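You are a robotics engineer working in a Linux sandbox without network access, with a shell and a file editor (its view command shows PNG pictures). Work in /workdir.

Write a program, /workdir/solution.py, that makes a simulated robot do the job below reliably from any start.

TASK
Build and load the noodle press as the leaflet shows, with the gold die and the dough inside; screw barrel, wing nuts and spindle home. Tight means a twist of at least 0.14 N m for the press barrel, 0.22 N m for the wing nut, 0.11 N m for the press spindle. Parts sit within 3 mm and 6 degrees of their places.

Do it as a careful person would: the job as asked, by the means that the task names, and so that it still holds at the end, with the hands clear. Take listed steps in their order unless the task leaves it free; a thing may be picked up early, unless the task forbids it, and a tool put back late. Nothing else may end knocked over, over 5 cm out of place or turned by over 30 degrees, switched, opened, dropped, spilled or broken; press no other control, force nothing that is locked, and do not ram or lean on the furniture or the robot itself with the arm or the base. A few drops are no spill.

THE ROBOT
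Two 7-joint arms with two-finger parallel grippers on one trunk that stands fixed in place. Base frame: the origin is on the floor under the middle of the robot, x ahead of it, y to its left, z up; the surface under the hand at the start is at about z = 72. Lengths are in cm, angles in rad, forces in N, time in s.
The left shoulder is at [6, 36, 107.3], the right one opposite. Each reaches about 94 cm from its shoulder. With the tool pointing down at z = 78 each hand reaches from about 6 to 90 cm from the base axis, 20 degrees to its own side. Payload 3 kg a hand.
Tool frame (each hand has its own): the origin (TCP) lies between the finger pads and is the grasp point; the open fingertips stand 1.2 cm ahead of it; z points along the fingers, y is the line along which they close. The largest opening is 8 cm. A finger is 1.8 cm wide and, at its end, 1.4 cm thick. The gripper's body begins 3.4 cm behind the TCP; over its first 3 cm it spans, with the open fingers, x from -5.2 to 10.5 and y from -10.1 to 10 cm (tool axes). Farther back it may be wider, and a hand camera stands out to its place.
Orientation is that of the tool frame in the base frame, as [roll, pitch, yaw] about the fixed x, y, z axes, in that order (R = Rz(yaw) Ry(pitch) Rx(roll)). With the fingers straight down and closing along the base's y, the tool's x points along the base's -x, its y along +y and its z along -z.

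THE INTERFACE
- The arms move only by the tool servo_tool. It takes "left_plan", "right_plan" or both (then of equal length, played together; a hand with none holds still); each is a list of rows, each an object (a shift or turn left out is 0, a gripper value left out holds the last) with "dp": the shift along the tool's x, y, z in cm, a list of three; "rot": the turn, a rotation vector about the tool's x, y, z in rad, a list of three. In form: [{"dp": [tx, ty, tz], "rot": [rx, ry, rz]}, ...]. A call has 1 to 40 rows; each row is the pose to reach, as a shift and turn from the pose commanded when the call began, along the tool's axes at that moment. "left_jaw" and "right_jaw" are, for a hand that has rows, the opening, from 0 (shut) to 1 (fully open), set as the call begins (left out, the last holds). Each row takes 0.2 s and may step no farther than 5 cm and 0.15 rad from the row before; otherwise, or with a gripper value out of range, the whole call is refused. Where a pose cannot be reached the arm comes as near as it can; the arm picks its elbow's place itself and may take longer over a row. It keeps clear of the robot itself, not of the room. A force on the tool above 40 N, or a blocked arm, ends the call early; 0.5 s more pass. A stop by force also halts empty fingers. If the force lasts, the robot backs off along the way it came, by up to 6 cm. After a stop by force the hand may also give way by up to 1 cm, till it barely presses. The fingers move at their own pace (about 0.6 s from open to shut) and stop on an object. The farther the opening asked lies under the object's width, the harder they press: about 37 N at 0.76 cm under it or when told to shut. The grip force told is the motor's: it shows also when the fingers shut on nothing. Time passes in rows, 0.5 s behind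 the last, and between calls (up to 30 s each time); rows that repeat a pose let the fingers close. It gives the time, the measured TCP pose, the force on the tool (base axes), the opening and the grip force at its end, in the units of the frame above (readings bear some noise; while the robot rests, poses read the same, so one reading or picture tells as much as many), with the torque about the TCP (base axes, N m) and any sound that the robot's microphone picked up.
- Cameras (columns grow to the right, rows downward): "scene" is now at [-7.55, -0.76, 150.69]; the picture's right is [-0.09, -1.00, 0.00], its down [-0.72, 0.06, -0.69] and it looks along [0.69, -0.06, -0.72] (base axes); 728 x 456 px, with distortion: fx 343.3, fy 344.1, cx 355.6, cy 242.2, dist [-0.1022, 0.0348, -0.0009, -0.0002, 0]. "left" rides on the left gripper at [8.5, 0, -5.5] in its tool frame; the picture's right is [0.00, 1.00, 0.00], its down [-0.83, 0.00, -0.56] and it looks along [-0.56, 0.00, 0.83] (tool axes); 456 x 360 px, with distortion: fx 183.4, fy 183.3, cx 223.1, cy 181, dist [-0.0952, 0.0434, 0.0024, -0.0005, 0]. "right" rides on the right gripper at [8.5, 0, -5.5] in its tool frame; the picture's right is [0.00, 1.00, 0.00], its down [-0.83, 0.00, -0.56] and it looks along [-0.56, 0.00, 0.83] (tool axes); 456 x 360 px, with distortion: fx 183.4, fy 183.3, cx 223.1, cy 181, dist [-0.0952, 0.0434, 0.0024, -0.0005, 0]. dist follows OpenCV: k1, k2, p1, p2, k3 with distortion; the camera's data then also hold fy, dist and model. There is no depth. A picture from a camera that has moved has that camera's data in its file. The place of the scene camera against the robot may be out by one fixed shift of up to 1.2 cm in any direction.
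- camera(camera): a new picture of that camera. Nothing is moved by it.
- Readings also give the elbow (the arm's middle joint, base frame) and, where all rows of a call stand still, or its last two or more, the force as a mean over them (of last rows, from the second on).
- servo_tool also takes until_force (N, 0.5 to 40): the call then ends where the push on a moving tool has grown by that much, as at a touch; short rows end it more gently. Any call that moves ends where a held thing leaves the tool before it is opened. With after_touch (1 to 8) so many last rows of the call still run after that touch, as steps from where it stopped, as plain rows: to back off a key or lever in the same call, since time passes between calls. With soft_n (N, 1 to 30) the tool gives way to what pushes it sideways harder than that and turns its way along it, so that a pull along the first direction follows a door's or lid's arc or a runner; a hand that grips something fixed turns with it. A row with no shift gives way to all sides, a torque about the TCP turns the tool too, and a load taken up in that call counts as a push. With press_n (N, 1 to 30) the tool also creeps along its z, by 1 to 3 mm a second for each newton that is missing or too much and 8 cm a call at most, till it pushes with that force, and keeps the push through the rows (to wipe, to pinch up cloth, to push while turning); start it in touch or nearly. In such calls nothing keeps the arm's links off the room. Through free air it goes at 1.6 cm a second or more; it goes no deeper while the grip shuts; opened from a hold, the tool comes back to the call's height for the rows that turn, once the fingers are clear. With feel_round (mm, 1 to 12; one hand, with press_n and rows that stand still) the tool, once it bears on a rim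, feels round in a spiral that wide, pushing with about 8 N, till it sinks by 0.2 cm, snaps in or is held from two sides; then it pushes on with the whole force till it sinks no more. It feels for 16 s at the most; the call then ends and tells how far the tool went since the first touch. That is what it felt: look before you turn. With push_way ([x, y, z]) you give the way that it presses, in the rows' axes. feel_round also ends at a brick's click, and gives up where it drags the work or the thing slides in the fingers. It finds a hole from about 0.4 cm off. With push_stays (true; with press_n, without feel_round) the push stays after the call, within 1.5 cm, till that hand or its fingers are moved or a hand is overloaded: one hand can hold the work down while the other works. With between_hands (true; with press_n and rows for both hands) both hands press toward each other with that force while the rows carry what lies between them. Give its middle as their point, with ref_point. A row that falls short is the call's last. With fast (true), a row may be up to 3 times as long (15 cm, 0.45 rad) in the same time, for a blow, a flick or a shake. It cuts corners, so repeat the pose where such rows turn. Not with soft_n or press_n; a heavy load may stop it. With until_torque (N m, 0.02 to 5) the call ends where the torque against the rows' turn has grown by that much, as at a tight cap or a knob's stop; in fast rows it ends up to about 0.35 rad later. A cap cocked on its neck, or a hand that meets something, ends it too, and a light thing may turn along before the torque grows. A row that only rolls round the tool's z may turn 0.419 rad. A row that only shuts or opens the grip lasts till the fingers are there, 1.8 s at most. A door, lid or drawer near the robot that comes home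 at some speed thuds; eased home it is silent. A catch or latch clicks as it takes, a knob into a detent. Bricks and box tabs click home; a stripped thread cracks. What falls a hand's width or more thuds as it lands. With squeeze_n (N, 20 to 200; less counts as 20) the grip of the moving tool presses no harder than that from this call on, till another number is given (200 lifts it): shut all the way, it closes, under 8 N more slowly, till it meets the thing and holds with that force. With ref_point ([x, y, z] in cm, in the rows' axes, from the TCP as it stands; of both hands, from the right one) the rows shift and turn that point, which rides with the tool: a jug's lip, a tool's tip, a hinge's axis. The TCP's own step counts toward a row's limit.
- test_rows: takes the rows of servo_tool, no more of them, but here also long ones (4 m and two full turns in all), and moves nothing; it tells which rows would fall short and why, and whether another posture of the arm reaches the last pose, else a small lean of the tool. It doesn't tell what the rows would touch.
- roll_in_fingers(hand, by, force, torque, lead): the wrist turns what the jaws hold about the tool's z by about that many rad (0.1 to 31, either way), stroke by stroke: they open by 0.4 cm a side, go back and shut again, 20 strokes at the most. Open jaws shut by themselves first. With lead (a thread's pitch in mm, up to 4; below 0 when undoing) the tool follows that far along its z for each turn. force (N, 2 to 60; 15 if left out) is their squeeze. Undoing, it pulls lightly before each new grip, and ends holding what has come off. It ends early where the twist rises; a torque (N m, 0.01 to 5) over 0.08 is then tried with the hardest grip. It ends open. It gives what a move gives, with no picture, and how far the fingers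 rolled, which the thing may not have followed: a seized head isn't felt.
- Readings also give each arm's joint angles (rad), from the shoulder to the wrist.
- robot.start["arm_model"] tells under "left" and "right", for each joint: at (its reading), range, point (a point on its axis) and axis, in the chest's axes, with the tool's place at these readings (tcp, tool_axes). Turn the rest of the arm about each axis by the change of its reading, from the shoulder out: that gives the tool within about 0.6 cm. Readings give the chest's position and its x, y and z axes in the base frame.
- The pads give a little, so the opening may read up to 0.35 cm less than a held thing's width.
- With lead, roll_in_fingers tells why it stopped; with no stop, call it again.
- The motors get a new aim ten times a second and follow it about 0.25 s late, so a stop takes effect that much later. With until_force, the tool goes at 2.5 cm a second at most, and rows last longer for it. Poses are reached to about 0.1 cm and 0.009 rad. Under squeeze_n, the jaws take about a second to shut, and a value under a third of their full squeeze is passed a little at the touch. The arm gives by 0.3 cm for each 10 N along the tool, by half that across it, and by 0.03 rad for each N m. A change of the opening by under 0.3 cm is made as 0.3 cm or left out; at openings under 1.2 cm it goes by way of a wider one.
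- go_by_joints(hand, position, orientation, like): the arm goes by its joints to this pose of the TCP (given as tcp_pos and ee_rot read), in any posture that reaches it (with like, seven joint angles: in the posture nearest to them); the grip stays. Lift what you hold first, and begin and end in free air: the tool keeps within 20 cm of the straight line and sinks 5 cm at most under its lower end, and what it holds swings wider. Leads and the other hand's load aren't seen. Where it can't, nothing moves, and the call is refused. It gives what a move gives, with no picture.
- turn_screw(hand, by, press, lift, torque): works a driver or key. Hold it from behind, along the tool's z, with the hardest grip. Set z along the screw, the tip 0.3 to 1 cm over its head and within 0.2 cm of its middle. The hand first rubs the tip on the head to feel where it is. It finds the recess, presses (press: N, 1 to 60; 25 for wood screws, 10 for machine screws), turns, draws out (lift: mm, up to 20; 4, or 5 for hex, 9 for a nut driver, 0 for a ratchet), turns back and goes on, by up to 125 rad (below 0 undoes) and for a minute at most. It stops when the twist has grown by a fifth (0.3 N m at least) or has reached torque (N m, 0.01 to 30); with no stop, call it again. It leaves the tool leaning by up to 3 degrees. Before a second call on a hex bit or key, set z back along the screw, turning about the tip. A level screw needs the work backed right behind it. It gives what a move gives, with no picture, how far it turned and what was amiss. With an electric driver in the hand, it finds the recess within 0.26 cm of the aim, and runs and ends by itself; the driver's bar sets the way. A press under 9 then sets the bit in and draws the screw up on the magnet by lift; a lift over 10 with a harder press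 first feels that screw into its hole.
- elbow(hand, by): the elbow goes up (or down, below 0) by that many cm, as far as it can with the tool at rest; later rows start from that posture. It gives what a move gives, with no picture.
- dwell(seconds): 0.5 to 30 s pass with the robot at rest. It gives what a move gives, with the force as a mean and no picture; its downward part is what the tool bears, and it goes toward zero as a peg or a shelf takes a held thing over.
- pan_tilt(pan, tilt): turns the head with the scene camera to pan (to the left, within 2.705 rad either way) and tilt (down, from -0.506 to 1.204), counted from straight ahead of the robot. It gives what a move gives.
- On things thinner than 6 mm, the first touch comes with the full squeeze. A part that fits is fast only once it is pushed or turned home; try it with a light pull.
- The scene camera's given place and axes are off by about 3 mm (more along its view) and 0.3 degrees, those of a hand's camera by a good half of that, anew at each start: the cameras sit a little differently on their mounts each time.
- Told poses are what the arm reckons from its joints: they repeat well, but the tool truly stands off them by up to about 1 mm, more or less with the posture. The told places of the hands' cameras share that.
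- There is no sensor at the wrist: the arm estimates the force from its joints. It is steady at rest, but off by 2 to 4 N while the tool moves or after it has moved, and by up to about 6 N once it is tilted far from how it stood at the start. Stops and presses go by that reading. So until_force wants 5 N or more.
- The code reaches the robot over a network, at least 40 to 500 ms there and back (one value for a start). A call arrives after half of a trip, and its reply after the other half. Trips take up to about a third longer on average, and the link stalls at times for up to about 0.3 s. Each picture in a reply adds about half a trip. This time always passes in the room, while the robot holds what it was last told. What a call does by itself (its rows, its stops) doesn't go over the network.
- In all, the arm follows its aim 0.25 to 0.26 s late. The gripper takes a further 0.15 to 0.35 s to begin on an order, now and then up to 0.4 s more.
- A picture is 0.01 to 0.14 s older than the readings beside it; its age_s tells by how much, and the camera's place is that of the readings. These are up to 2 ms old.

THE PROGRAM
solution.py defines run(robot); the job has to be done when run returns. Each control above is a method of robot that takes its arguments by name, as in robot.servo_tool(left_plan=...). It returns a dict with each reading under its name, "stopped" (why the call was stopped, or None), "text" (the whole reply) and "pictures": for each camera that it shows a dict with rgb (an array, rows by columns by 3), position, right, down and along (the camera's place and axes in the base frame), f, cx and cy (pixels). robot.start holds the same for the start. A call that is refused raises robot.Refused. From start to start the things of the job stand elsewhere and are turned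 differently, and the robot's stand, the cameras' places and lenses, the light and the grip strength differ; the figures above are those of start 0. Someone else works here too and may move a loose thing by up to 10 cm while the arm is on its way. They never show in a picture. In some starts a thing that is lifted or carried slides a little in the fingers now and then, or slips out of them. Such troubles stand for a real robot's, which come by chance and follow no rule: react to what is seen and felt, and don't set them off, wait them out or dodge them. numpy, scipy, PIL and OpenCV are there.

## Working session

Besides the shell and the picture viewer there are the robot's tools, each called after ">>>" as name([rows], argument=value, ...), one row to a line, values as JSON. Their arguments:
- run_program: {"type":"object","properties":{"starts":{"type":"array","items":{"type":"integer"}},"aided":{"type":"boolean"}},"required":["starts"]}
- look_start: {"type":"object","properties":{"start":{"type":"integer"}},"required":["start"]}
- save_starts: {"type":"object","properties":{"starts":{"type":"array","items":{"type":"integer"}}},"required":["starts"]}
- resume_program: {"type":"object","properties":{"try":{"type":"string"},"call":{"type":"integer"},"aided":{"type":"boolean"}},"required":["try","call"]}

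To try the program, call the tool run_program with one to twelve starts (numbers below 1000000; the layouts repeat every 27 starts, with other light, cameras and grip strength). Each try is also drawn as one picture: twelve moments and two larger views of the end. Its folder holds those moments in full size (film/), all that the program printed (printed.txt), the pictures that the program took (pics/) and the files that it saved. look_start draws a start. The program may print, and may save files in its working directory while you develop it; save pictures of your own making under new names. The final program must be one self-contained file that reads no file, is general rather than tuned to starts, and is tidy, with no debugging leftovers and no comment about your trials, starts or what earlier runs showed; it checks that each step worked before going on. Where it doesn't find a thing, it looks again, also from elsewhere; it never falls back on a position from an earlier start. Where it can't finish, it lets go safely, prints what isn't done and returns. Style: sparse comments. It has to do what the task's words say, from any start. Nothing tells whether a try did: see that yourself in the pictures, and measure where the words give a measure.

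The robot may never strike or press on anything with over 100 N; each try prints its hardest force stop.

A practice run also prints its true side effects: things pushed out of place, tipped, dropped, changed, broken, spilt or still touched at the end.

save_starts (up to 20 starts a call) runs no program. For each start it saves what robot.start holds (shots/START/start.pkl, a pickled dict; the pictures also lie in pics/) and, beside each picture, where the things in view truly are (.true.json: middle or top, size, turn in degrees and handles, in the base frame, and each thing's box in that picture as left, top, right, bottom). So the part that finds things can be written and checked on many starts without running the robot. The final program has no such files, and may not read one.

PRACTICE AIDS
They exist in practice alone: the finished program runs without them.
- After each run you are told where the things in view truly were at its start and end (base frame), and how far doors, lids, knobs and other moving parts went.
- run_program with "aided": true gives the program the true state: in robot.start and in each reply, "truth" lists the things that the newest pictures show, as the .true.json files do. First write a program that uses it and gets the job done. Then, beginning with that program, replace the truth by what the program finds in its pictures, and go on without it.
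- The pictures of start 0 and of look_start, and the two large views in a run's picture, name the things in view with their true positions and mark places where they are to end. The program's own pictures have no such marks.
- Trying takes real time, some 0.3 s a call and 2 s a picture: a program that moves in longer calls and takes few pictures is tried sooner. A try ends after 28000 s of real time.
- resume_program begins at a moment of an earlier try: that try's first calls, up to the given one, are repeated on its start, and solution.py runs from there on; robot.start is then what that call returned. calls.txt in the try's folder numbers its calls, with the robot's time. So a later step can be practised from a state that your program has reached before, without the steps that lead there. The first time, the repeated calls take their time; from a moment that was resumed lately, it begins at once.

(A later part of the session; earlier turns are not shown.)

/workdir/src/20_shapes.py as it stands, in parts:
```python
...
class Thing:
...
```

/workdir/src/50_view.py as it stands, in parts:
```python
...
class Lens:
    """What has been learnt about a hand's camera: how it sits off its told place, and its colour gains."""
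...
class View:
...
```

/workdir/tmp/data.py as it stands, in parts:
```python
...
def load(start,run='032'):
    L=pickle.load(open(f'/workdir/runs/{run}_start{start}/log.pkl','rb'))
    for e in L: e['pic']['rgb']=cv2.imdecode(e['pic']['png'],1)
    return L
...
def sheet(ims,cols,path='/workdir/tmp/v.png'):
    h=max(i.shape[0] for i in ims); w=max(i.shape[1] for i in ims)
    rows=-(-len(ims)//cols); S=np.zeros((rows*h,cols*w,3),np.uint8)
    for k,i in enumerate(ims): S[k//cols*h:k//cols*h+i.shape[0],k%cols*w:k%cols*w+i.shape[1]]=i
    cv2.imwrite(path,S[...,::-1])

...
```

>>> run_program(starts=[6,14,17], aided=true)

```text
start 6: the program ran to its end; ended at 445 s after 223 calls; force stops 0; side effects: noodle dough broken; picture: runs/033_start6/film.png
truly, at the start (base frame, cm): press bridge middle [82.0, 18.5, 74.6], turned -90.0 degrees; round-hole die middle [68.6, 11.6, 73.1], turned -84.0 degrees; noodle cup middle [66.7, -18.4, 74.4], turned 114.0 degrees; noodle dough roll middle [64.6, -38.9, 73.6], turned -96.0 degrees; piston middle [74.7, -29.7, 74.1], turned -58.0 degrees; press yoke middle [64.2, 15.6, 73.8], turned -180.0 degrees; press barrel middle [75.5, -18.2, 75.5], turned -142.0 degrees; wing nut middle [64.0, 5.9, 73.4], turned 12.0 degrees; wing nut middle [59.2, -36.3, 72.8], turned -173.0 degrees; press spindle middle [85.5, -24.4, 74.5], turned -155.0 degrees; ribbon die middle [64.0, 22.0, 73.1], turned -90.0 degrees; noodle press kit board middle [73.0, -3.0, 73.7], turned -90.0 degrees; press stand middle [77.5, -3.0, 81.7], turned -90.0 degrees
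truly, at the end (base frame, cm): press bridge middle [77.5, -3.0, 80.0], turned 85.0 degrees; noodle cup middle [77.3, -2.9, 75.4], turned -71.0 degrees; noodle dough roll middle [64.4, -38.9, 73.6], turned -90.0 degrees; piston middle [74.7, -29.7, 74.1], turned -58.0 degrees; press yoke middle [64.1, 15.6, 73.8], turned -180.0 degrees; press barrel middle [77.5, -3.0, 83.1], turned 58.0 degrees; wing nut middle [64.3, 6.0, 73.4], turned 13.0 degrees; wing nut middle [59.2, -36.3, 72.8], turned -173.0 degrees; press spindle middle [85.5, -24.4, 74.5], turned -155.0 degrees; noodle press kit board middle [73.0, -3.0, 73.7], turned -90.0 degrees; press stand middle [77.5, -3.0, 81.7], turned 85.0 degrees
truly, parts that move: pasta roller crank turns from 0 (shut) to 360 (open) degrees: -0 at the start, -0 to -0 on the way, -0 at the end
.0, 0.5]
 265 #136 v29 stroke barrel 4.00 -0.06 4.03 [0.9, 0.3, -0.2]
 276 #141 v29 stroke barrel 5.00 -0.03 4.09 [-0.2, -0.3, 0.3]
 288 #148 v29 stroke barrel 6.00 -0.06 3.94 [-0.2, 0.1, -1.1]
 298 #152 v29 stroke barrel 7.00 -0.02 4.06 [0.6, -1.4, 2.4]
 308 #156 v29 stroke barrel 8.00 0.09 4.06 [-0.2, 0.8, 1.5]
 319 #161 v29 stroke barrel 9.00 -0.05 4.06 [-0.4, 2.3, 2.4]
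 332 #168 v29 stroke barrel 10.00 0.16 4.06 [1.3, -0.1, 0.4]
 346 #175 v29 stroke barrel 11.00 0.13 4.06 [-0.9, 3.9, 0.6]
 357 #180 v29 stroke barrel 12.00 0.08 4.06 [-0.4, 0.1, -0.2]
 358 #181 v29 more barrel 0.18
 359 #182 v29 more barrel 0.11
 360 #183 v29 more barrel 0.10
 363 #186 v30 seated barrel 0.00 [77.49 -3.   83.1 ] t0 ERR [-0.01  0.    0.  ] t0
 364 #188 v31 seated barrel 0.00 [77.49 -3.   83.1 ] t0 ERR [-0.01  0.    0.  ] t0
== dough at call 188
 369 #190 v32 look dough 0.87 [ 64.66 -38.96  73.6 ] t0 ERR [ 0.06 -0.06  0.  ] t0
 372 #192 v33 look dough 0.81 [ 64.66 -38.94  73.6 ] t0 ERR [ 0.06 -0.04  0.  ] t0
 372 #192 v33 both dough 0.84 [ 64.66 -38.95  73.6 ] t0 ERR [ 0.06 -0.05  0.  ] t0
 372 #192 v33 move dough 0.75 [ 64.66 -38.95  73.6 ] t0 right hold((0, 0, 0), 2.75, 'seat') False
   > stop: stopped in row 4 (right hand): the held thing left the tool; the commanded pose is now the measured one
 381 #195 v33 grip dough 2.44 0.40 [-0.06 -0.03  0.  ]
dough: the fingers did not close on the dough as planned
 408 #214 v41 survey yoke 1.08 [64.03 15.51 73.79] t6 y0.5 ERR [-0.07 -0.09 -0.01] t6 y-180
 408 #214 v41 survey piston 0.90 [ 74.69 -29.76  74.1 ] t0 ERR [-0.01 -0.06  0.  ] t0
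 408 #214 v41 survey spindle 0.37 [ 85.37 -24.42  74.53] t90 ERR [-0.13 -0.02  0.03] t90
 408 #214 v41 survey ribbon die 1.08 [63.93 21.91 73.1 ] t0 ERR [-0.07 -0.09  0.  ] t0
 408 #214 v41 survey dough 0.62 [ 64.3  -38.92  73.6 ] t0 ERR [-0.3  -0.02  0.  ] t0
 408 #214 v41 survey nut 0.78 [64.2   5.89 73.42] t90 ERR [-0.1  -0.11  0.02] t90
 408 #214 v41 survey nut 0.62 [72.3  -9.42 74.62] t90 ERR [  8.   -15.42   1.22] t90
== dough at call 214
 431 #217 v42 look dough 0.60 [ 64.3  -38.96  73.6 ] t0 ERR [-0.3  -0.06  0.  ] t0
 434 #219 v43 look dough 0.57 [ 64.37 -38.94  73.6 ] t0 ERR [-0.23 -0.04  0.  ] t0
 434 #219 v43 both dough 0.58 [ 64.34 -38.95  73.6 ] t0 ERR [-0.26 -0.05  0.  ] t0
 434 #219 v43 move dough 0.75 [ 64.34 -38.95  73.6 ] t0 right hold((0, 0, 0), 2.75, 'seat') False
 443 #222 v43 grip dough 2.49 0.00 [ 0.07 -0.06 -0.03]
dough: the fingers did not close on the dough as planned

start 14: the program ran to its end; ended at 357 s after 222 calls; force stops 0; side effects: none; picture: runs/033_start14/film.png
truly, at the start (base frame, cm): press bridge middle [82.0, 18.5, 74.6], turned -90.0 degrees; round-hole die middle [62.8, 6.8, 73.1], turned 60.0 degrees; noodle cup middle [58.2, -35.9, 74.3], turned -144.0 degrees; noodle dough roll middle [74.1, -31.7, 74.2], turned -74.0 degrees; piston middle [63.3, -20.6, 74.1], turned 68.0 degrees; press yoke middle [73.0, 18.5, 74.4], turned -90.0 degrees; press barrel middle [71.0, -25.3, 75.5], turned 10.0 degrees; wing nut middle [67.4, -0.4, 73.4], turned 39.0 degrees; wing nut middle [56.4, -11.0, 72.8], turned 143.0 degrees; press spindle middle [91.0, -35.6, 73.9], turned 161.0 degrees; ribbon die middle [64.0, 22.0, 73.1], turned -90.0 degrees; noodle press kit board middle [73.0, -3.0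, 73.7], turned -90.0 degrees; press stand middle [77.5, -3.0, 81.7], turned -90.0 degrees
truly, at the end (base frame, cm): press bridge middle [78.1, -3.5, 90.0], turned -95.0 degrees; round-hole die middle [62.8, 6.8, 73.1], turned 60.0 degrees; noodle cup middle [77.4, -3.0, 75.4], turned -60.0 degrees; noodle dough roll middle [74.1, -31.7, 74.2], turned -74.0 degrees; piston middle [63.3, -20.6, 74.1], turned 68.0 degrees; press yoke middle [73.0, 18.5, 74.4], turned -90.0 degrees; press barrel middle [77.5, -19.8, 75.5], turned 10.0 degrees; wing nut middle [67.6, -0.2, 73.4], turned 39.0 degrees; wing nut middle [56.4, -11.0, 72.8], turned 143.0 degrees; press spindle middle [91.0, -35.6, 73.9], turned 161.0 degrees; ribbon die middle [64.0, 22.0, 73.1], turned -90.0 degrees; press stand middle [77.4, -3.1, 81.7], turned -90.0 degrees; noodle press leaflet middle [100.4, -4.7, 85.3], turned -88.0 degrees; teal class t-shirt middle [90.3, 53.4, 75.2], its own corners (two of the hem, then the upper outer ends) [[82.4, 53.0, 72.1], [89.6, 53.8, 72.1], [95.2, 43.6, 72.1], [84.8, 61.1, 72.1]], the middle of its top edge [98.7, 51.2, 72.5], 21% lying open; noodle press kit board middle [73.0, -3.0, 73.7], turned -90.0 degrees
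truly, parts that move: pasta roller crank turns from 0 (shut) to 360 (open) degrees: -0 at the start, -0 to -0 on the way, -0 at the end
.63] t0 y-89.7 [-0.28  0.    0.  ] [-1.5, -0.2, -3.6]
 193 #141 v19 lower bridge 7.08 [77.37 -3.08 87.08] t0 y-90.2 [-0.23 -0.16  0.  ] [0.9, 0.6, -3.2]
 198 #147 v19 lower bridge 7.32 [77.33 -3.18 87.32] t1 y-89.6 [-0.09 -0.27  0.  ] [0.8, 1.7, -2.9]
 204 #153 v19 lower bridge 7.32 [77.39 -3.2  87.32] t0 y-89.9 [ 0.09 -0.27  0.  ] [-3.3, 0.9, -6.2]
 207 #157 v19 lower bridge 7.52 [77.61 -3.2  87.52] t0 y-90.0 [ 0.23 -0.16  0.  ] [-5.7, 2.4, -4.7]
bridge: the bridge did not go into its place
 231 #176 v27 survey bridge 0.37 [ 90.4  -17.29  73.49] t0 y-90.3 ERR [ 12.6  -14.09 -16.81] t30 y-93
 231 #176 v27 survey yoke 0.97 [73.01 18.47 74.28] t0 y-90.2 ERR [ 0.01 -0.03 -0.12] t0 y-90
 231 #176 v27 survey piston 1.01 [ 63.25 -20.64  74.1 ] t0 ERR [-0.05 -0.04  0.  ] t0
 231 #176 v27 survey die 1.04 [62.8  6.7 73.1] t0 ERR [-0.  -0.1  0. ] t0
 231 #176 v27 survey spindle 0.40 [ 90.86 -35.58  73.93] t90 ERR [-0.14  0.02  0.03] t90
 231 #176 v27 survey ribbon die 1.07 [64.02 21.95 73.1 ] t0 ERR [ 0.02 -0.05  0.  ] t0
 231 #176 v27 survey barrel 0.84 [ 77.47 -19.79  75.5 ] t0 ERR [-0.03  0.01  0.  ] t0
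 231 #176 v27 survey dough 0.97 [ 74.02 -31.67  74.2 ] t0 ERR [-0.08  0.03  0.  ] t0
 231 #176 v27 survey nut 0.74 [67.55 -0.28 73.42] t90 ERR [-0.05 -0.08  0.02] t90
 231 #176 v27 survey nut 0.64 [ 56.35 -11.08  72.8 ] t88 ERR [-0.05 -0.08  0.  ] t90
 259 #180 v29 closely bridge 0.00
 273 #185 v31 closely bridge 0.00
 279 #189 v33 closely bridge 0.00
== bridge at call 189
 300 #206 v41 survey bridge 0.39 [ 90.32 -16.84  73.58] t0 y-91.1 ERR [ 12.22 -13.34 -16.42] t20 y-95
 300 #206 v41 survey yoke 0.97 [72.99 18.45 74.36] t0 y-90.2 ERR [-0.01 -0.05 -0.04] t0 y-90
 300 #206 v41 survey piston 1.00 [ 63.24 -20.64  74.1 ] t0 ERR [-0.06 -0.04  0.  ] t0
 300 #206 v41 survey die 1.04 [62.8   6.72 73.1 ] t0 ERR [ 0.   -0.08  0.  ] t0
 300 #206 v41 survey spindle 0.41 [ 90.88 -35.6   73.93] t90 ERR [-0.12  0.    0.03] t90
 300 #206 v41 survey ribbon die 1.07 [64.   21.95 73.1 ] t0 ERR [ 0.   -0.05  0.  ] t0
 300 #206 v41 survey barrel 0.85 [ 77.45 -19.79  75.5 ] t0 ERR [-0.05  0.01  0.  ] t0
 300 #206 v41 survey dough 0.97 [ 74.03 -31.67  74.2 ] t0 ERR [-0.07  0.03  0.  ] t0
 300 #206 v41 survey nut 0.75 [67.55 -0.26 73.42] t90 ERR [-0.05 -0.06  0.02] t90
 300 #206 v41 survey nut 0.63 [ 56.35 -11.06  72.87] t91 ERR [-0.05 -0.06  0.07] t90
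 332 #212 v43 closely bridge 0.00
 343 #217 v45 closely bridge 0.00
 357 #222 v47 closely bridge 0.00
bridge: the bridge was not found

start 17: the program ran to its end; ended at 296 s after 137 calls; force stops 1, the hardest at 40 N; side effects: none; picture: runs/033_start17/film.png
truly, at the start (base frame, cm): press bridge middle [82.0, 13.5, 74.6], turned -90.0 degrees; round-hole die middle [66.4, 3.2, 73.1], turned 54.0 degrees; noodle cup middle [64.1, -31.0, 74.4], turned -99.0 degrees; noodle dough roll middle [60.8, -15.8, 74.2], turned 168.0 degrees; piston middle [75.7, -26.9, 74.1], turned 135.0 degrees; press yoke middle [64.2, 11.2, 73.2], turned 1.0 degrees; press barrel middle [69.4, -39.5, 75.5], turned 27.0 degrees; wing nut middle [67.8, -8.6, 73.4], turned -56.0 degrees; wing nut middle [76.6, -32.4, 73.4], turned 150.0 degrees; press spindle middle [85.9, -29.4, 74.5], turned 179.0 degrees; ribbon die middle [64.0, 17.0, 73.1], turned -90.0 degrees; noodle press kit board middle [73.0, -8.0, 73.7], turned -90.0 degrees; press stand middle [77.5, -8.0, 81.7], turned -90.0 degrees
truly, at the end (base frame, cm): press bridge middle [77.6, -8.0, 80.0], turned 90.0 degrees; round-hole die middle [65.9, 2.9, 73.1], turned 56.0 degrees; noodle cup middle [77.6, -8.2, 75.4], turned -70.0 degrees; noodle dough roll middle [60.8, -15.8, 74.2], turned 168.0 degrees; piston middle [75.7, -26.9, 74.1], turned 135.0 degrees; press yoke middle [64.2, 11.2, 73.2], turned 1.0 degrees; press barrel middle [69.4, -39.5, 75.5], turned 27.0 degrees; wing nut middle [67.9, -8.8, 73.4], turned -56.0 degrees; wing nut middle [76.9, -32.5, 73.4], turned 150.0 degrees; press spindle middle [85.9, -29.4, 74.5], turned 179.0 degrees; ribbon die middle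 [64.0, 17.0, 73.1], turned -90.0 degrees; noodle press kit board middle [73.0, -8.0, 73.7], turned -90.0 degrees; press stand middle [77.5, -8.0, 81.7], turned -90.0 degrees; noodle press leaflet middle [105.9, 1.5, 85.3], turned -80.0 degrees
.66] t0 y-90.9 ERR [-0.03 -0.08  0.06] t0 y89 150.84 [0.1  0.08 0.11]
 202 #89 v28 stand stand 0.00 [77.5  -8.09 72.6 ] t0 y-90.0 ERR [-0.   -0.09] t0 y-90 0.00
 204 #91 v29 held bridge 0.71 [77.53 -8.06 92.51] t0 y-89.9 ERR [-0.07 -0.06  0.01] t0 y90 154.20 [ 0.04 -0.   -0.14]
 204 #91 v29 stand stand 0.98 [77.5 -8.1 72.6] t0 y-90.0 ERR [-0.  -0.1] t0 y-90 24.15
 216 #96 v29 lower bridge 0.09 [77.53 -8.13 80.09] t0 y-90.1 [0. 0. 0.] [-0.7, 0.1, -2.4]
 219 #99 v30 seated bridge 0.00 [77.5 -8.1 80. ] t0 y-90.0 ERR [-0.1 -0.1  0. ] t0 y90
 220 #101 v31 seated bridge 0.00 [77.5 -8.1 80. ] t0 y-90.0 ERR [-0.1 -0.1  0. ] t0 y90
== die at call 101
 224 #103 v32 look die 1.06 [66.38  3.17 73.1 ] t0 ERR [-0.02 -0.03  0.  ] t0
 226 #105 v33 look die 1.01 [66.44  3.15 73.1 ] t0 ERR [ 0.04 -0.05  0.  ] t0
 226 #105 v33 both die 1.03 [66.43  3.15 73.1 ] t0 ERR [ 0.03 -0.05  0.  ] t0
 226 #105 v33 move die 1.50 [66.43  3.15 73.1 ] t0 right hold((0, 0, 0), 3.6, 'seat') False
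 233 #108 v33 grip die 3.44 36.70 [-0.05 -0.04  0.04]
   > stop: stopped in row 3 (right hand): the held thing left the tool; the commanded pose is now the measured one
die: the die slipped in the fingers
 258 #127 v41 survey yoke 1.12 [64.02 11.14 73.2 ] t0 y0.2 ERR [-0.18 -0.06  0.  ] t0 y1
 258 #127 v41 survey piston 0.93 [ 75.53 -26.98  74.1 ] t0 ERR [-0.17 -0.08  0.  ] t0
 258 #127 v41 survey die 1.00 [66.02  3.18 73.1 ] t0 ERR [-0.18 -0.02  0.  ] t0
 258 #127 v41 survey spindle 0.49 [ 85.78 -29.51  74.53] t90 ERR [-0.12 -0.11  0.03] t90
 258 #127 v41 survey ribbon die 1.10 [63.84 17.01 73.1 ] t0 ERR [-0.16  0.01  0.  ] t0
 258 #127 v41 survey barrel 0.84 [ 69.26 -39.56  75.5 ] t0 ERR [-0.14 -0.06  0.  ] t0
 258 #127 v41 survey dough 1.01 [ 60.65 -15.81  74.2 ] t0 ERR [-0.15 -0.01  0.  ] t0
 258 #127 v41 survey nut 0.73 [67.81 -8.85 73.42] t90 ERR [-0.09 -0.05  0.02] t90
 258 #127 v41 survey nut 0.63 [ 76.63 -32.55  73.42] t90 ERR [-0.27 -0.05  0.02] t90
== die at call 127
 284 #130 v42 look die 1.06 [66.21  3.14 73.1 ] t0 ERR [ 0.01 -0.06  0.  ] t0
 286 #132 v43 look die 1.03 [66.23  3.13 73.1 ] t0 ERR [ 0.03 -0.07  0.  ] t0
 286 #132 v43 both die 1.04 [66.22  3.13 73.1 ] t0 ERR [ 0.02 -0.07  0.  ] t0
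 286 #132 v43 move die 1.50 [66.22  3.13 73.1 ] t0 right hold((0, 0, 0), 3.6, 'seat') False
 293 #135 v43 grip die 3.44 36.90 [-0.03 -0.02  0.03]
   > stop: stopped in row 3 (right hand): the held thing left the tool; the commanded pose is now the measured one
die: the die slipped in the fingers
```

```bash
cd /workdir; grep -v ' survey ' runs/033_start6/printed.txt | cut -c1-170 | head -75; echo; grep -v ' survey ' runs/033_start14/printed.txt | cut -c1-170 | sed -n '/== bridge/,$p' | head -48
```

```text
== cup at call 18
  56 #20 v8 look cup 1.03 [ 66.72 -18.51  74.4 ] t0 ERR [ 0.02 -0.11  0.  ] t0
  59 #22 v9 look cup 0.99 [ 66.71 -18.47  74.4 ] t0 ERR [ 0.01 -0.07  0.  ] t0
  59 #22 v9 both cup 1.01 [ 66.73 -18.49  74.4 ] t0 ERR [ 0.03 -0.09  0.  ] t0
  59 #22 v9 move cup 0.75 [ 66.73 -18.49  74.4 ] t0 right hold((0, 0, 0), 5.5, 'seat') False
  67 #25 v9 grip cup 5.71 20.20 [ 0.   -0.    0.02]
  73 #28 v10 held cup 0.60 [77.34 -2.92 78.87] t1 ERR [-0.06  0.08  0.07] t0 107.36 [ 0.06 -0.01 -0.05]
  73 #28 v10 stand stand 0.73 [77.48 -3.02 72.59] t0 y-89.7 ERR [-0.02 -0.02] t0 y-90 291.28
  75 #30 v11 held cup 0.53 [77.4  -2.95 76.61] t0 ERR [-0.1   0.15  0.01] t2 107.48 [ 0.12 -0.02  0.12]
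  75 #30 v11 stand stand 0.60 [77.48 -3.   72.6 ] t0 y-89.7 ERR [-0.02  0.  ] t0 y-90 249.94
  80 #33 v11 lower cup 0.31 [77.53 -2.93 75.71] t0 [0. 0. 0.] [-0.5, 0.2, 0.7]
  83 #36 v12 seated cup 0.00 [77.48 -3.   75.4 ] t0 ERR [-0.22  0.1   0.  ] t0
  85 #38 v13 seated cup 0.00 [77.48 -3.   75.4 ] t0 ERR [-0.22  0.1   0.  ] t0
== bridge at call 38
  95 #41 v14 look bridge 0.98 [81.95 18.55 74.61] t0 y-90.0 ERR [-0.05  0.05  0.01] t0 y-90
  98 #43 v15 look bridge 0.96 [81.95 18.52 74.62] t0 y-90.0 ERR [-0.05  0.02  0.02] t0 y-90
  98 #43 v15 both bridge 0.97 [81.95 18.53 74.62] t0 y-90.0 ERR [-0.05  0.03  0.02] t0 y-90
  98 #43 v15 move bridge 0.00 [81.95 18.53 74.62] t0 y-90.0 left hold((0, -2.03, 0), 1.75, 'seat') False
 106 #46 v15 grip bridge 1.77 42.40 [ 0.02  0.09 -0.02]
 111 #49 v16 held bridge 0.71 [77.51 -2.96 94.58] t0 y-88.5 ERR [ 0.01  0.04 -0.02] t0 y-88 161.46 [ 0.04 -0.08  0.07]
 111 #49 v16 stand stand 0.00 [77.48 -3.   72.6 ] t0 y-89.7 ERR [-0.02  0.  ] t0 y-90 0.00
 113 #51 v17 held bridge 0.72 [77.48 -2.91 92.45] t0 y-89.5 ERR [-0.02  0.09  0.05] t0 y-89 161.58 [0.11 0.03 0.19]
 113 #51 v17 stand stand 0.00 [77.48 -3.   72.6 ] t0 y-89.7 ERR [-0.02  0.  ] t0 y-90 0.00
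 120 #56 v17 lower bridge 8.74 [77.46 -2.99 88.74] t0 y-89.5 [0. 0. 0.] [-0.5, 1.6, -0.9]
 127 #62 v17 lower bridge 8.77 [77.64 -2.95 88.77] t0 y-89.5 [0.14 0.   0.  ] [0.9, 0.9, -0.1]
 133 #67 v17 lower bridge 8.74 [77.62 -2.87 88.74] t0 y-89.5 [0.07 0.12 0.  ] [0.7, 0.2, -3.1]
 144 #73 v17 lower bridge -0.22 [77.4  -2.96 79.78] t0 y-89.6 [-0.07  0.12  0.  ] [0.3, -0.1, 0.1]
 147 #76 v18 seated bridge 0.00 [77.48 -3.   80.  ] t0 y-89.7 ERR [0.08 0.   0.  ] t0 y-90
 149 #78 v19 seated bridge 0.00 [77.48 -3.   80.  ] t0 y-89.7 ERR [0.08 0.   0.  ] t0 y-90
== die at call 78
 160 #81 v20 look die 1.03 [68.6  11.46 73.1 ] t0 ERR [ 0.   -0.14  0.  ] t0
 163 #83 v21 look die 0.96 [68.57 11.43 73.1 ] t0 ERR [-0.03 -0.17  0.  ] t0
 163 #83 v21 both die 1.00 [68.58 11.44 73.1 ] t0 ERR [-0.02 -0.16  0.  ] t0
 163 #83 v21 move die 3.46 [68.58 11.44 73.1 ] t0 right hold((0, 0, 0), 3.6, 'seat') False
 170 #86 v21 grip die 3.45 42.00 [ 0.05 -0.04  0.01]
 175 #89 v22 held die 0.61 [77.6  -2.82 84.23] t1 ERR [-0.   -0.02 -0.07] t0 38.82 [-0.12 -0.02  0.11]
 175 #89 v22 stand stand 0.69 [77.46 -3.   72.6 ] t0 y-89.8 ERR [-0.04  0.  ] t0 y-90 163.61
 177 #91 v23 held die 0.61 [77.49 -2.95 82.03] t0 ERR [-0.01  0.05 -0.17] t1 38.83 [-0.1  -0.    0.06]
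 177 #91 v23 stand stand 0.78 [77.46 -3.01 72.64] t0 y-89.7 ERR [-0.04 -0.01] t0 y-90 106.90
 181 #93 v23 lower die 0.13 [77.49 -3.04 80.83] t0 [0. 0. 0.] [-0.1, -2.5, 0.7]
 184 #96 v24 seated die 0.00 [77.46 -3.01 80.7 ] t0 ERR [-0.04  0.09  0.  ] t0
 186 #98 v25 seated die 0.00 [77.46 -3.01 80.7 ] t0 ERR [-0.04  0.09  0.  ] t0
== barrel at call 98
 189 #100 v26 look barrel 0.91 [ 75.54 -18.24  75.5 ] t0 ERR [ 0.04 -0.04  0.  ] t0
 192 #102 v27 look barrel 0.83 [ 75.55 -18.22  75.5 ] t0 ERR [ 0.05 -0.02  0.  ] t0
 192 #102 v27 both barrel 0.87 [ 75.54 -18.23  75.5 ] t0 ERR [ 0.04 -0.03  0.  ] t0
 192 #102 v27 move barrel 2.25 [ 75.54 -18.23  75.5 ] t0 right hold((0, 0, 0), 4.0, 'seat') False
 200 #105 v27 grip barrel 4.06 42.20 [-0.01  0.01 -0.05]
 205 #108 v28 held barrel 0.67 [77.47 -3.01 87.29] t0 ERR [-0.03 -0.01 -0.01] t1 162.38 [0.02 0.   0.06]
 205 #108 v28 stand stand 0.75 [77.48 -3.   72.66] t0 y-89.8 ERR [-0.02  0.  ] t0 y-90 220.06
 207 #110 v29 held barrel 0.68 [77.46 -3.02 85.  ] t0 ERR [ 0.06 -0.02 -0.1 ] t0 160.85 [-0.03  0.01  0.01]
 207 #110 v29 stand stand 0.73 [77.49 -3.   72.55] t0 y-89.7 ERR [-0.01  0.  ] t0 y-90 149.22
 211 #112 v29 lower barrel 0.38 [77.45 -3.   83.48] t0 [0. 0. 0.] [0.2, -1.0, 2.8]
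 211 #112 v29 sweep barrel 2.73 0.43
 222 #117 v29 stroke barrel 0.00 0.01 4.06 [0.7, -1.6, 0.4]
 233 #122 v29 stroke barrel 1.00 -0.07 3.94 [-2.5, -0.2, 0.6]
 244 #127 v29 stroke barrel 2.00 -0.02 4.06 [-3.5, -1.8, 0.6]
 255 #132 v29 stroke barrel 3.00 0.01 4.03 [0.7, 1.0, 0.5]
 265 #136 v29 stroke barrel 4.00 -0.06 4.03 [0.9, 0.3, -0.2]
 276 #141 v29 stroke barrel 5.00 -0.03 4.09 [-0.2, -0.3, 0.3]
 288 #148 v29 stroke barrel 6.00 -0.06 3.94 [-0.2, 0.1, -1.1]
 298 #152 v29 stroke barrel 7.00 -0.02 4.06 [0.6, -1.4, 2.4]
 308 #156 v29 stroke barrel 8.00 0.09 4.06 [-0.2, 0.8, 1.5]
 319 #161 v29 stroke barrel 9.00 -0.05 4.06 [-0.4, 2.3, 2.4]
 332 #168 v29 stroke barrel 10.00 0.16 4.06 [1.3, -0.1, 0.4]
 346 #175 v29 stroke barrel 11.00 0.13 4.06 [-0.9, 3.9, 0.6]
 357 #180 v29 stroke barrel 12.00 0.08 4.06 [-0.4, 0.1, -0.2]
 358 #181 v29 more barrel 0.18
 359 #182 v29 more barrel 0.11
 360 #183 v29 more barrel 0.10
 363 #186 v30 seated barrel 0.00 [77.49 -3.   83.1 ] t0 ERR [-0.01  0.    0.  ] t0
 364 #188 v31 seated barrel 0.00 [77.49 -3.   83.1 ] t0 ERR [-0.01  0.    0.  ] t0
== dough at call 188
 369 #190 v32 look dough 0.87 [ 64.66 -38.96  73.6 ] t0 ERR [ 0.06 -0.06  0.  ] t0
 372 #192 v33 look dough 0.81 [ 64.66 -38.94  73.6 ] t0 ERR [ 0.06 -0.04  0.  ] t0

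== bridge at call 50
 104 #53 v16 look bridge 0.99 [81.97 18.5  74.6 ] t0 y-90.0 ERR [-0.03  0.   -0.  ] t0 y-90
 107 #55 v17 look bridge 0.96 [81.99 18.51 74.62] t0 y-90.0 ERR [-0.01  0.01  0.02] t0 y-90
 107 #55 v17 both bridge 0.98 [81.99 18.51 74.62] t0 y-90.0 ERR [-0.01  0.01  0.02] t0 y-90
 107 #55 v17 move bridge 0.00 [81.99 18.51 74.62] t0 y-90.0 left hold((0, -2.03, 0), 1.75, 'seat') False
 115 #58 v17 grip bridge 1.77 28.90 [-0.02  0.02 -0.04]
 119 #61 v18 held bridge 0.75 [77.23 -2.96 94.65] t0 y-89.6 ERR [ 0.03  0.04 -0.05] t0 y-90 151.31 [0.01 0.01 0.06]
 119 #61 v18 stand stand 0.96 [77.3  -3.01 72.6 ] t0 y-90.0 ERR [-0.2  -0.01] t0 y-90 22.12
 120 #63 v19 held bridge 0.73 [77.35 -3.   92.53] t0 y-90.1 ERR [0.05 0.   0.03] t0 y-90 150.02 [ 0.01 -0.03  0.01]
 120 #63 v19 stand stand 0.97 [77.47 -2.98 72.6 ] t0 y-90.0 ERR [-0.03  0.02] t0 y-90 27.10
 128 #65 v19 lower bridge 2.33 [77.42 -2.96 82.33] t0 y-89.9 [0. 0. 0.] [1.3, -1.7, -6.4]
 133 #71 v19 lower bridge 2.68 [77.56 -3.02 82.68] t0 y-90.0 [0.14 0.   0.  ] [-2.2, 0.7, -5.2]
 138 #77 v19 lower bridge 3.18 [77.54 -2.93 83.18] t0 y-90.0 [0.07 0.12 0.  ] [0.1, -2.8, -4.7]
 143 #83 v19 lower bridge 3.45 [77.41 -2.9  83.45] t0 y-90.1 [-0.07  0.12  0.  ] [5.9, -3.6, -7.8]
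 149 #89 v19 lower bridge 3.75 [77.31 -2.92 83.75] t0 y-89.9 [-0.14  0.    0.  ] [-4.4, 4.1, -5.2]
 154 #95 v19 lower bridge 4.14 [77.44 -3.15 84.14] t0 y-90.0 [-0.07 -0.12  0.  ] [0.7, 1.4, -4.9]
 157 #99 v19 lower bridge 4.51 [77.51 -3.1  84.51] t0 y-90.0 [ 0.07 -0.12  0.  ] [-3.8, 1.9, -3.1]
 162 #105 v19 lower bridge 4.64 [77.62 -3.05 84.64] t0 y-90.1 [0.28 0.   0.  ] [-6.5, 0.3, -7.3]
 167 #111 v19 lower bridge 5.16 [77.6  -2.92 85.16] t0 y-90.2 [0.23 0.16 0.  ] [-3.0, 0.0, -2.1]
 172 #117 v19 lower bridge 5.76 [77.57 -2.87 85.76] t0 y-90.2 [0.09 0.27 0.  ] [-1.1, -0.3, -4.5]
 178 #123 v19 lower bridge 6.01 [77.4  -2.72 86.01] t1 y-90.2 [-0.09  0.27  0.  ] [3.8, -3.7, -6.2]
 183 #129 v19 lower bridge 6.18 [77.32 -2.68 86.18] t1 y-89.8 [-0.23  0.16  0.  ] [1.5, 1.2, -5.7]
 188 #135 v19 lower bridge 6.63 [77.22 -2.83 86.63] t0 y-89.7 [-0.28  0.    0.  ] [-1.5, -0.2, -3.6]
 193 #141 v19 lower bridge 7.08 [77.37 -3.08 87.08] t0 y-90.2 [-0.23 -0.16  0.  ] [0.9, 0.6, -3.2]
 198 #147 v19 lower bridge 7.32 [77.33 -3.18 87.32] t1 y-89.6 [-0.09 -0.27  0.  ] [0.8, 1.7, -2.9]
 204 #153 v19 lower bridge 7.32 [77.39 -3.2  87.32] t0 y-89.9 [ 0.09 -0.27  0.  ] [-3.3, 0.9, -6.2]
 207 #157 v19 lower bridge 7.52 [77.61 -3.2  87.52] t0 y-90.0 [ 0.23 -0.16  0.  ] [-5.7, 2.4, -4.7]
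bridge: the bridge did not go into its place
 259 #180 v29 closely bridge 0.00
 273 #185 v31 closely bridge 0.00
 279 #189 v33 closely bridge 0.00
== bridge at call 189
 332 #212 v43 closely bridge 0.00
 343 #217 v45 closely bridge 0.00
 357 #222 v47 closely bridge 0.00
bridge: the bridge was not found
```

```bash
cd /workdir && cut -c1-190 runs/017_start43/printed.txt | sed -n 1,32p; echo ======; cut -c1-190 runs/018_start43/printed.txt | sed -n 1,26p; cat > tmp/dl.py <<'E'
exec(open('/workdir/tmp/data.py').read())
np.set_printoptions(precision=2,suppress=True,linewidth=200)
def dload(d):
    L=pickle.load(open(f'/workdir/runs/{d}/log.pkl','rb')); V=[]
    for e in L:
        e['pic']['rgb']=cv2.imdecode(e['pic']['png'],1); lens=Lens(); lens.__dict__.update(e['lens'])
        V.append(View(e['pic'],e['T'],e['opening'],lens)); e['W']=[Thing(*t) for t in e['world']]
    return L,V
def show(d,idx,cols=3,scale=1.0):
    L,V=dload(d); sheet([cv2.resize(V[i].picture['rgb'][::-1,::-1],None,fx=scale,fy=scale,interpolation=cv2.INTER_CUBIC) for i in idx],cols)
E
python3 -c "
exec(open('tmp/dl.py').read())
show('033_start6',[16,17,22,23,25,31,33,43,11])"
```

```text
r jaw [77.54, -7.84, 85.53] F [-1.2, -0.4, -1.0] T [0.08, -0.16, -0.27] o 6.04 0.1 t 326.7
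  truth d0 noodle dough roll [67.9, -16.2, 74.2] 104.0 0
r fine 2 e=[ 0.05  0.01 -0.02] [67.95, -16.19, 78.18] F [-0.6, -1.2, -0.7] T [0.13, -0.15, -0.13] o 5.04 0.2 t 335.1
r fine 3 e=[-0.13 -0.04  0.03] [67.77, -16.24, 75.53] F [0.7, -1.4, -0.4] T [0.09, 0.17, -0.07] o 5.04 0.0 t 339.1
r jaw [67.84, -16.21, 75.56] F [-0.1, -1.1, -0.7] T [0.0, 0.13, -0.15] o 4.04 0.1 t 340.9
r jaw [67.84, -16.21, 75.56] F [-0.2, -1.1, -0.7] T [-0.01, 0.13, -0.15] o 3.14 0.0 t 342.9
r jaw [67.84, -16.21, 75.56] F [-0.2, -1.1, -0.7] T [0.02, 0.13, -0.15] o 4.04 0.1 t 344.8
r jaw [67.84, -16.21, 75.56] F [-0.3, -1.1, -0.8] T [0.01, 0.1, -0.15] o 2.94 0.1 t 346.8
r jaw [67.84, -16.21, 75.56] F [-0.2, -1.1, -0.7] T [0.02, 0.11, -0.14] o 4.04 0.0 t 348.6
r jaw [67.84, -16.21, 75.56] F [-0.2, -1.2, -0.7] T [0.02, 0.11, -0.14] o 2.92 0.0 t 350.6
r jaw [67.84, -16.21, 75.56] F [-0.2, -1.1, -0.7] T [0.01, 0.1, -0.13] o 4.02 0.1 t 352.2
r jaw [67.84, -16.21, 75.56] F [-0.1, -1.1, -0.6] T [0.02, 0.11, -0.15] o 2.64 1.8 t 354.8
r jaw [67.84, -16.21, 75.56] F [-0.2, -1.1, -0.7] T [0.02, 0.09, -0.14] o 4.04 0.1 t 356.6
r jaw [67.84, -16.21, 75.57] F [0.0, -0.9, -0.6] T [0.0, 0.13, -0.14] o 2.74 0.1 t 359.0
  truth d1 noodle dough roll [67.9, -16.3, 74.2] 102.0 0
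r  [67.84, -16.26, 96.99] F [-0.3, -0.5, -1.2] T [-0.09, 0.0, -0.16] o 2.68 0.1 t 362.5
   > heard: thud
  truth d2 noodle dough roll [67.9, -16.3, 74.2] 102.0 0
  truth d3 noodle dough roll [67.9, -16.3, 74.2] 102.0 0
r fine 3 e=[-7.06 -5.87 -9.41] [80.27, -5.39, 94.58] F [1.2, -0.6, -1.5] T [0.23, 0.2, -0.08] o 2.68 0.0 t 371.8
   > right hand out of reach, approached as far as the arm can: row 1 (row 1: the arm is stretched; short by 3.5 cm and 0.0 rad)
  truth d4 noodle dough roll [67.9, -16.3, 74.2] 102.0 0
  truth d4 press barrel [77.6, -7.9, 83.1] -178.0 0
r go e=[ 0.    0.05 -0.02] [0.    0.002 0.   ] [80.27, -5.34, 92.66] F [0.4, -1.1, -0.5] T [0.11, 0.05, -0.01] o 2.68 0.2 t 374.6
  truth d5 noodle dough roll [67.9, -16.3, 74.2] 102.0 0
  truth d5 press barrel [77.6, -7.9, 83.1] -178.0 0
r jaw [80.28, -5.33, 92.67] F [0.5, -1.2, -0.4] T [0.12, 0.05, 0.0] o 4.18 0.1 t 376.6
  truth d6 noodle dough roll [67.9, -16.3, 74.2] 102.0 0
  truth d6 press barrel [77.6, -7.9, 83.1] -178.0 0
  truth p0 piston [74.8, -32.7, 74.1] -163.0 0
r fine 2 e=[ 0.01 -0.03 -0.02] [74.81, -32.73, 78.08] F [-0.9, -1.1, -1.1] T [0.16, -0.07, -0.17] o 4.98 0.1 t 385.5
r fine 1 e=[-0.04  0.01  0.03] [74.76, -32.69, 75.73] F [-0.8, -1.4, -1.6] T [0.08, -0.12, -0.28] o 4.98 0.0 t 387.2
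======
r jaw [77.54, -7.82, 85.52] F [-1.2, -0.4, -1.1] T [0.09, -0.16, -0.29] o 6.04 0.0 t 326.7
  truth d0 noodle dough roll [67.9, -16.2, 74.2] 104.0 0
r fine 3 e=[ 0.04  0.02 -0.06] [67.94, -16.18, 78.14] F [-2.2, -1.2, -0.2] T [0.18, -0.21, -0.13] o 5.04 0.2 t 336.7
r fine 3 e=[-0.02  0.03  0.02] [67.88, -16.17, 75.52] F [0.1, 0.0, -0.6] T [0.13, 0.11, -0.05] o 5.04 0.1 t 339.9
r jaw [67.88, -16.17, 75.52] F [0.1, 0.0, -0.6] T [0.14, 0.12, -0.06] o 4.04 0.2 t 341.8
r jaw [67.88, -16.17, 75.51] F [0.2, -0.1, -0.5] T [0.15, 0.13, -0.06] o 2.56 0.6 t 343.4
   > stopped in row 5 (right hand): the held thing left the tool; the commanded pose is now the measured one
r jaw [67.89, -16.18, 75.51] F [0.1, -0.1, -0.6] T [0.15, 0.11, -0.06] o 4.0 0.0 t 344.8
r jaw [67.88, -16.17, 75.51] F [0.1, -0.1, -0.5] T [0.17, 0.13, -0.09] o 2.58 1.6 t 347.4
r jaw [67.88, -16.17, 75.51] F [0.1, 0.0, -0.7] T [0.14, 0.12, -0.06] o 3.98 0.0 t 349.0
r jaw [67.89, -16.18, 75.52] F [0.2, -0.1, -0.4] T [0.13, 0.11, -0.09] o 2.5 2.8 t 351.8
r jaw [67.89, -16.18, 75.52] F [0.1, 0.0, -0.6] T [0.13, 0.11, -0.09] o 4.0 0.0 t 353.6
r jaw [67.88, -16.18, 75.53] F [0.1, 0.0, -0.7] T [0.13, 0.11, -0.07] o 1.52 18.4 t 357.3
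  truth d1 noodle dough roll [67.9, -16.3, 74.2] 102.0 1
r  [67.86, -16.16, 96.86] F [-0.7, -1.6, -1.4] T [0.28, -0.18, -0.25] o 1.48 17.6 t 360.3
  truth d2 noodle dough roll [67.9, -16.2, 95.5] 102.0 1
  truth d3 noodle dough roll [77.6, -8.0, 88.6] -168.0 1
r fine 3 e=[-0.03 -0.02  0.03] [77.54, -7.85, 89.58] F [0.4, -1.1, -1.3] T [0.17, 0.09, -0.23] o 1.48 17.7 t 367.9
  truth d4 noodle dough roll [77.6, -8.0, 88.2] -168.0 1
  truth d4 press barrel [77.6, -7.9, 83.1] -178.0 0
r go e=[ 0.   -0.04 -0.08] [-0.002 -0.002 -0.011] [77.61, -7.86, 87.26] F [-0.9, -1.4, 0.4] T [0.28, -0.06, -0.05] o 1.48 17.1 t 371.0
  truth d5 noodle dough roll [77.7, -8.0, 85.9] -168.0 1
  truth d5 press barrel [77.6, -7.9, 83.1] -178.0 0
r jaw [77.6, -7.86, 87.26] F [-0.9, -1.4, 0.7] T [0.27, -0.07, -0.06] o 4.18 0.1 t 373.0
  truth d6 noodle dough roll [77.7, -8.0, 82.8] -168.0 0
  truth d6 press barrel [77.6, -7.9, 83.1] -178.0 0
```

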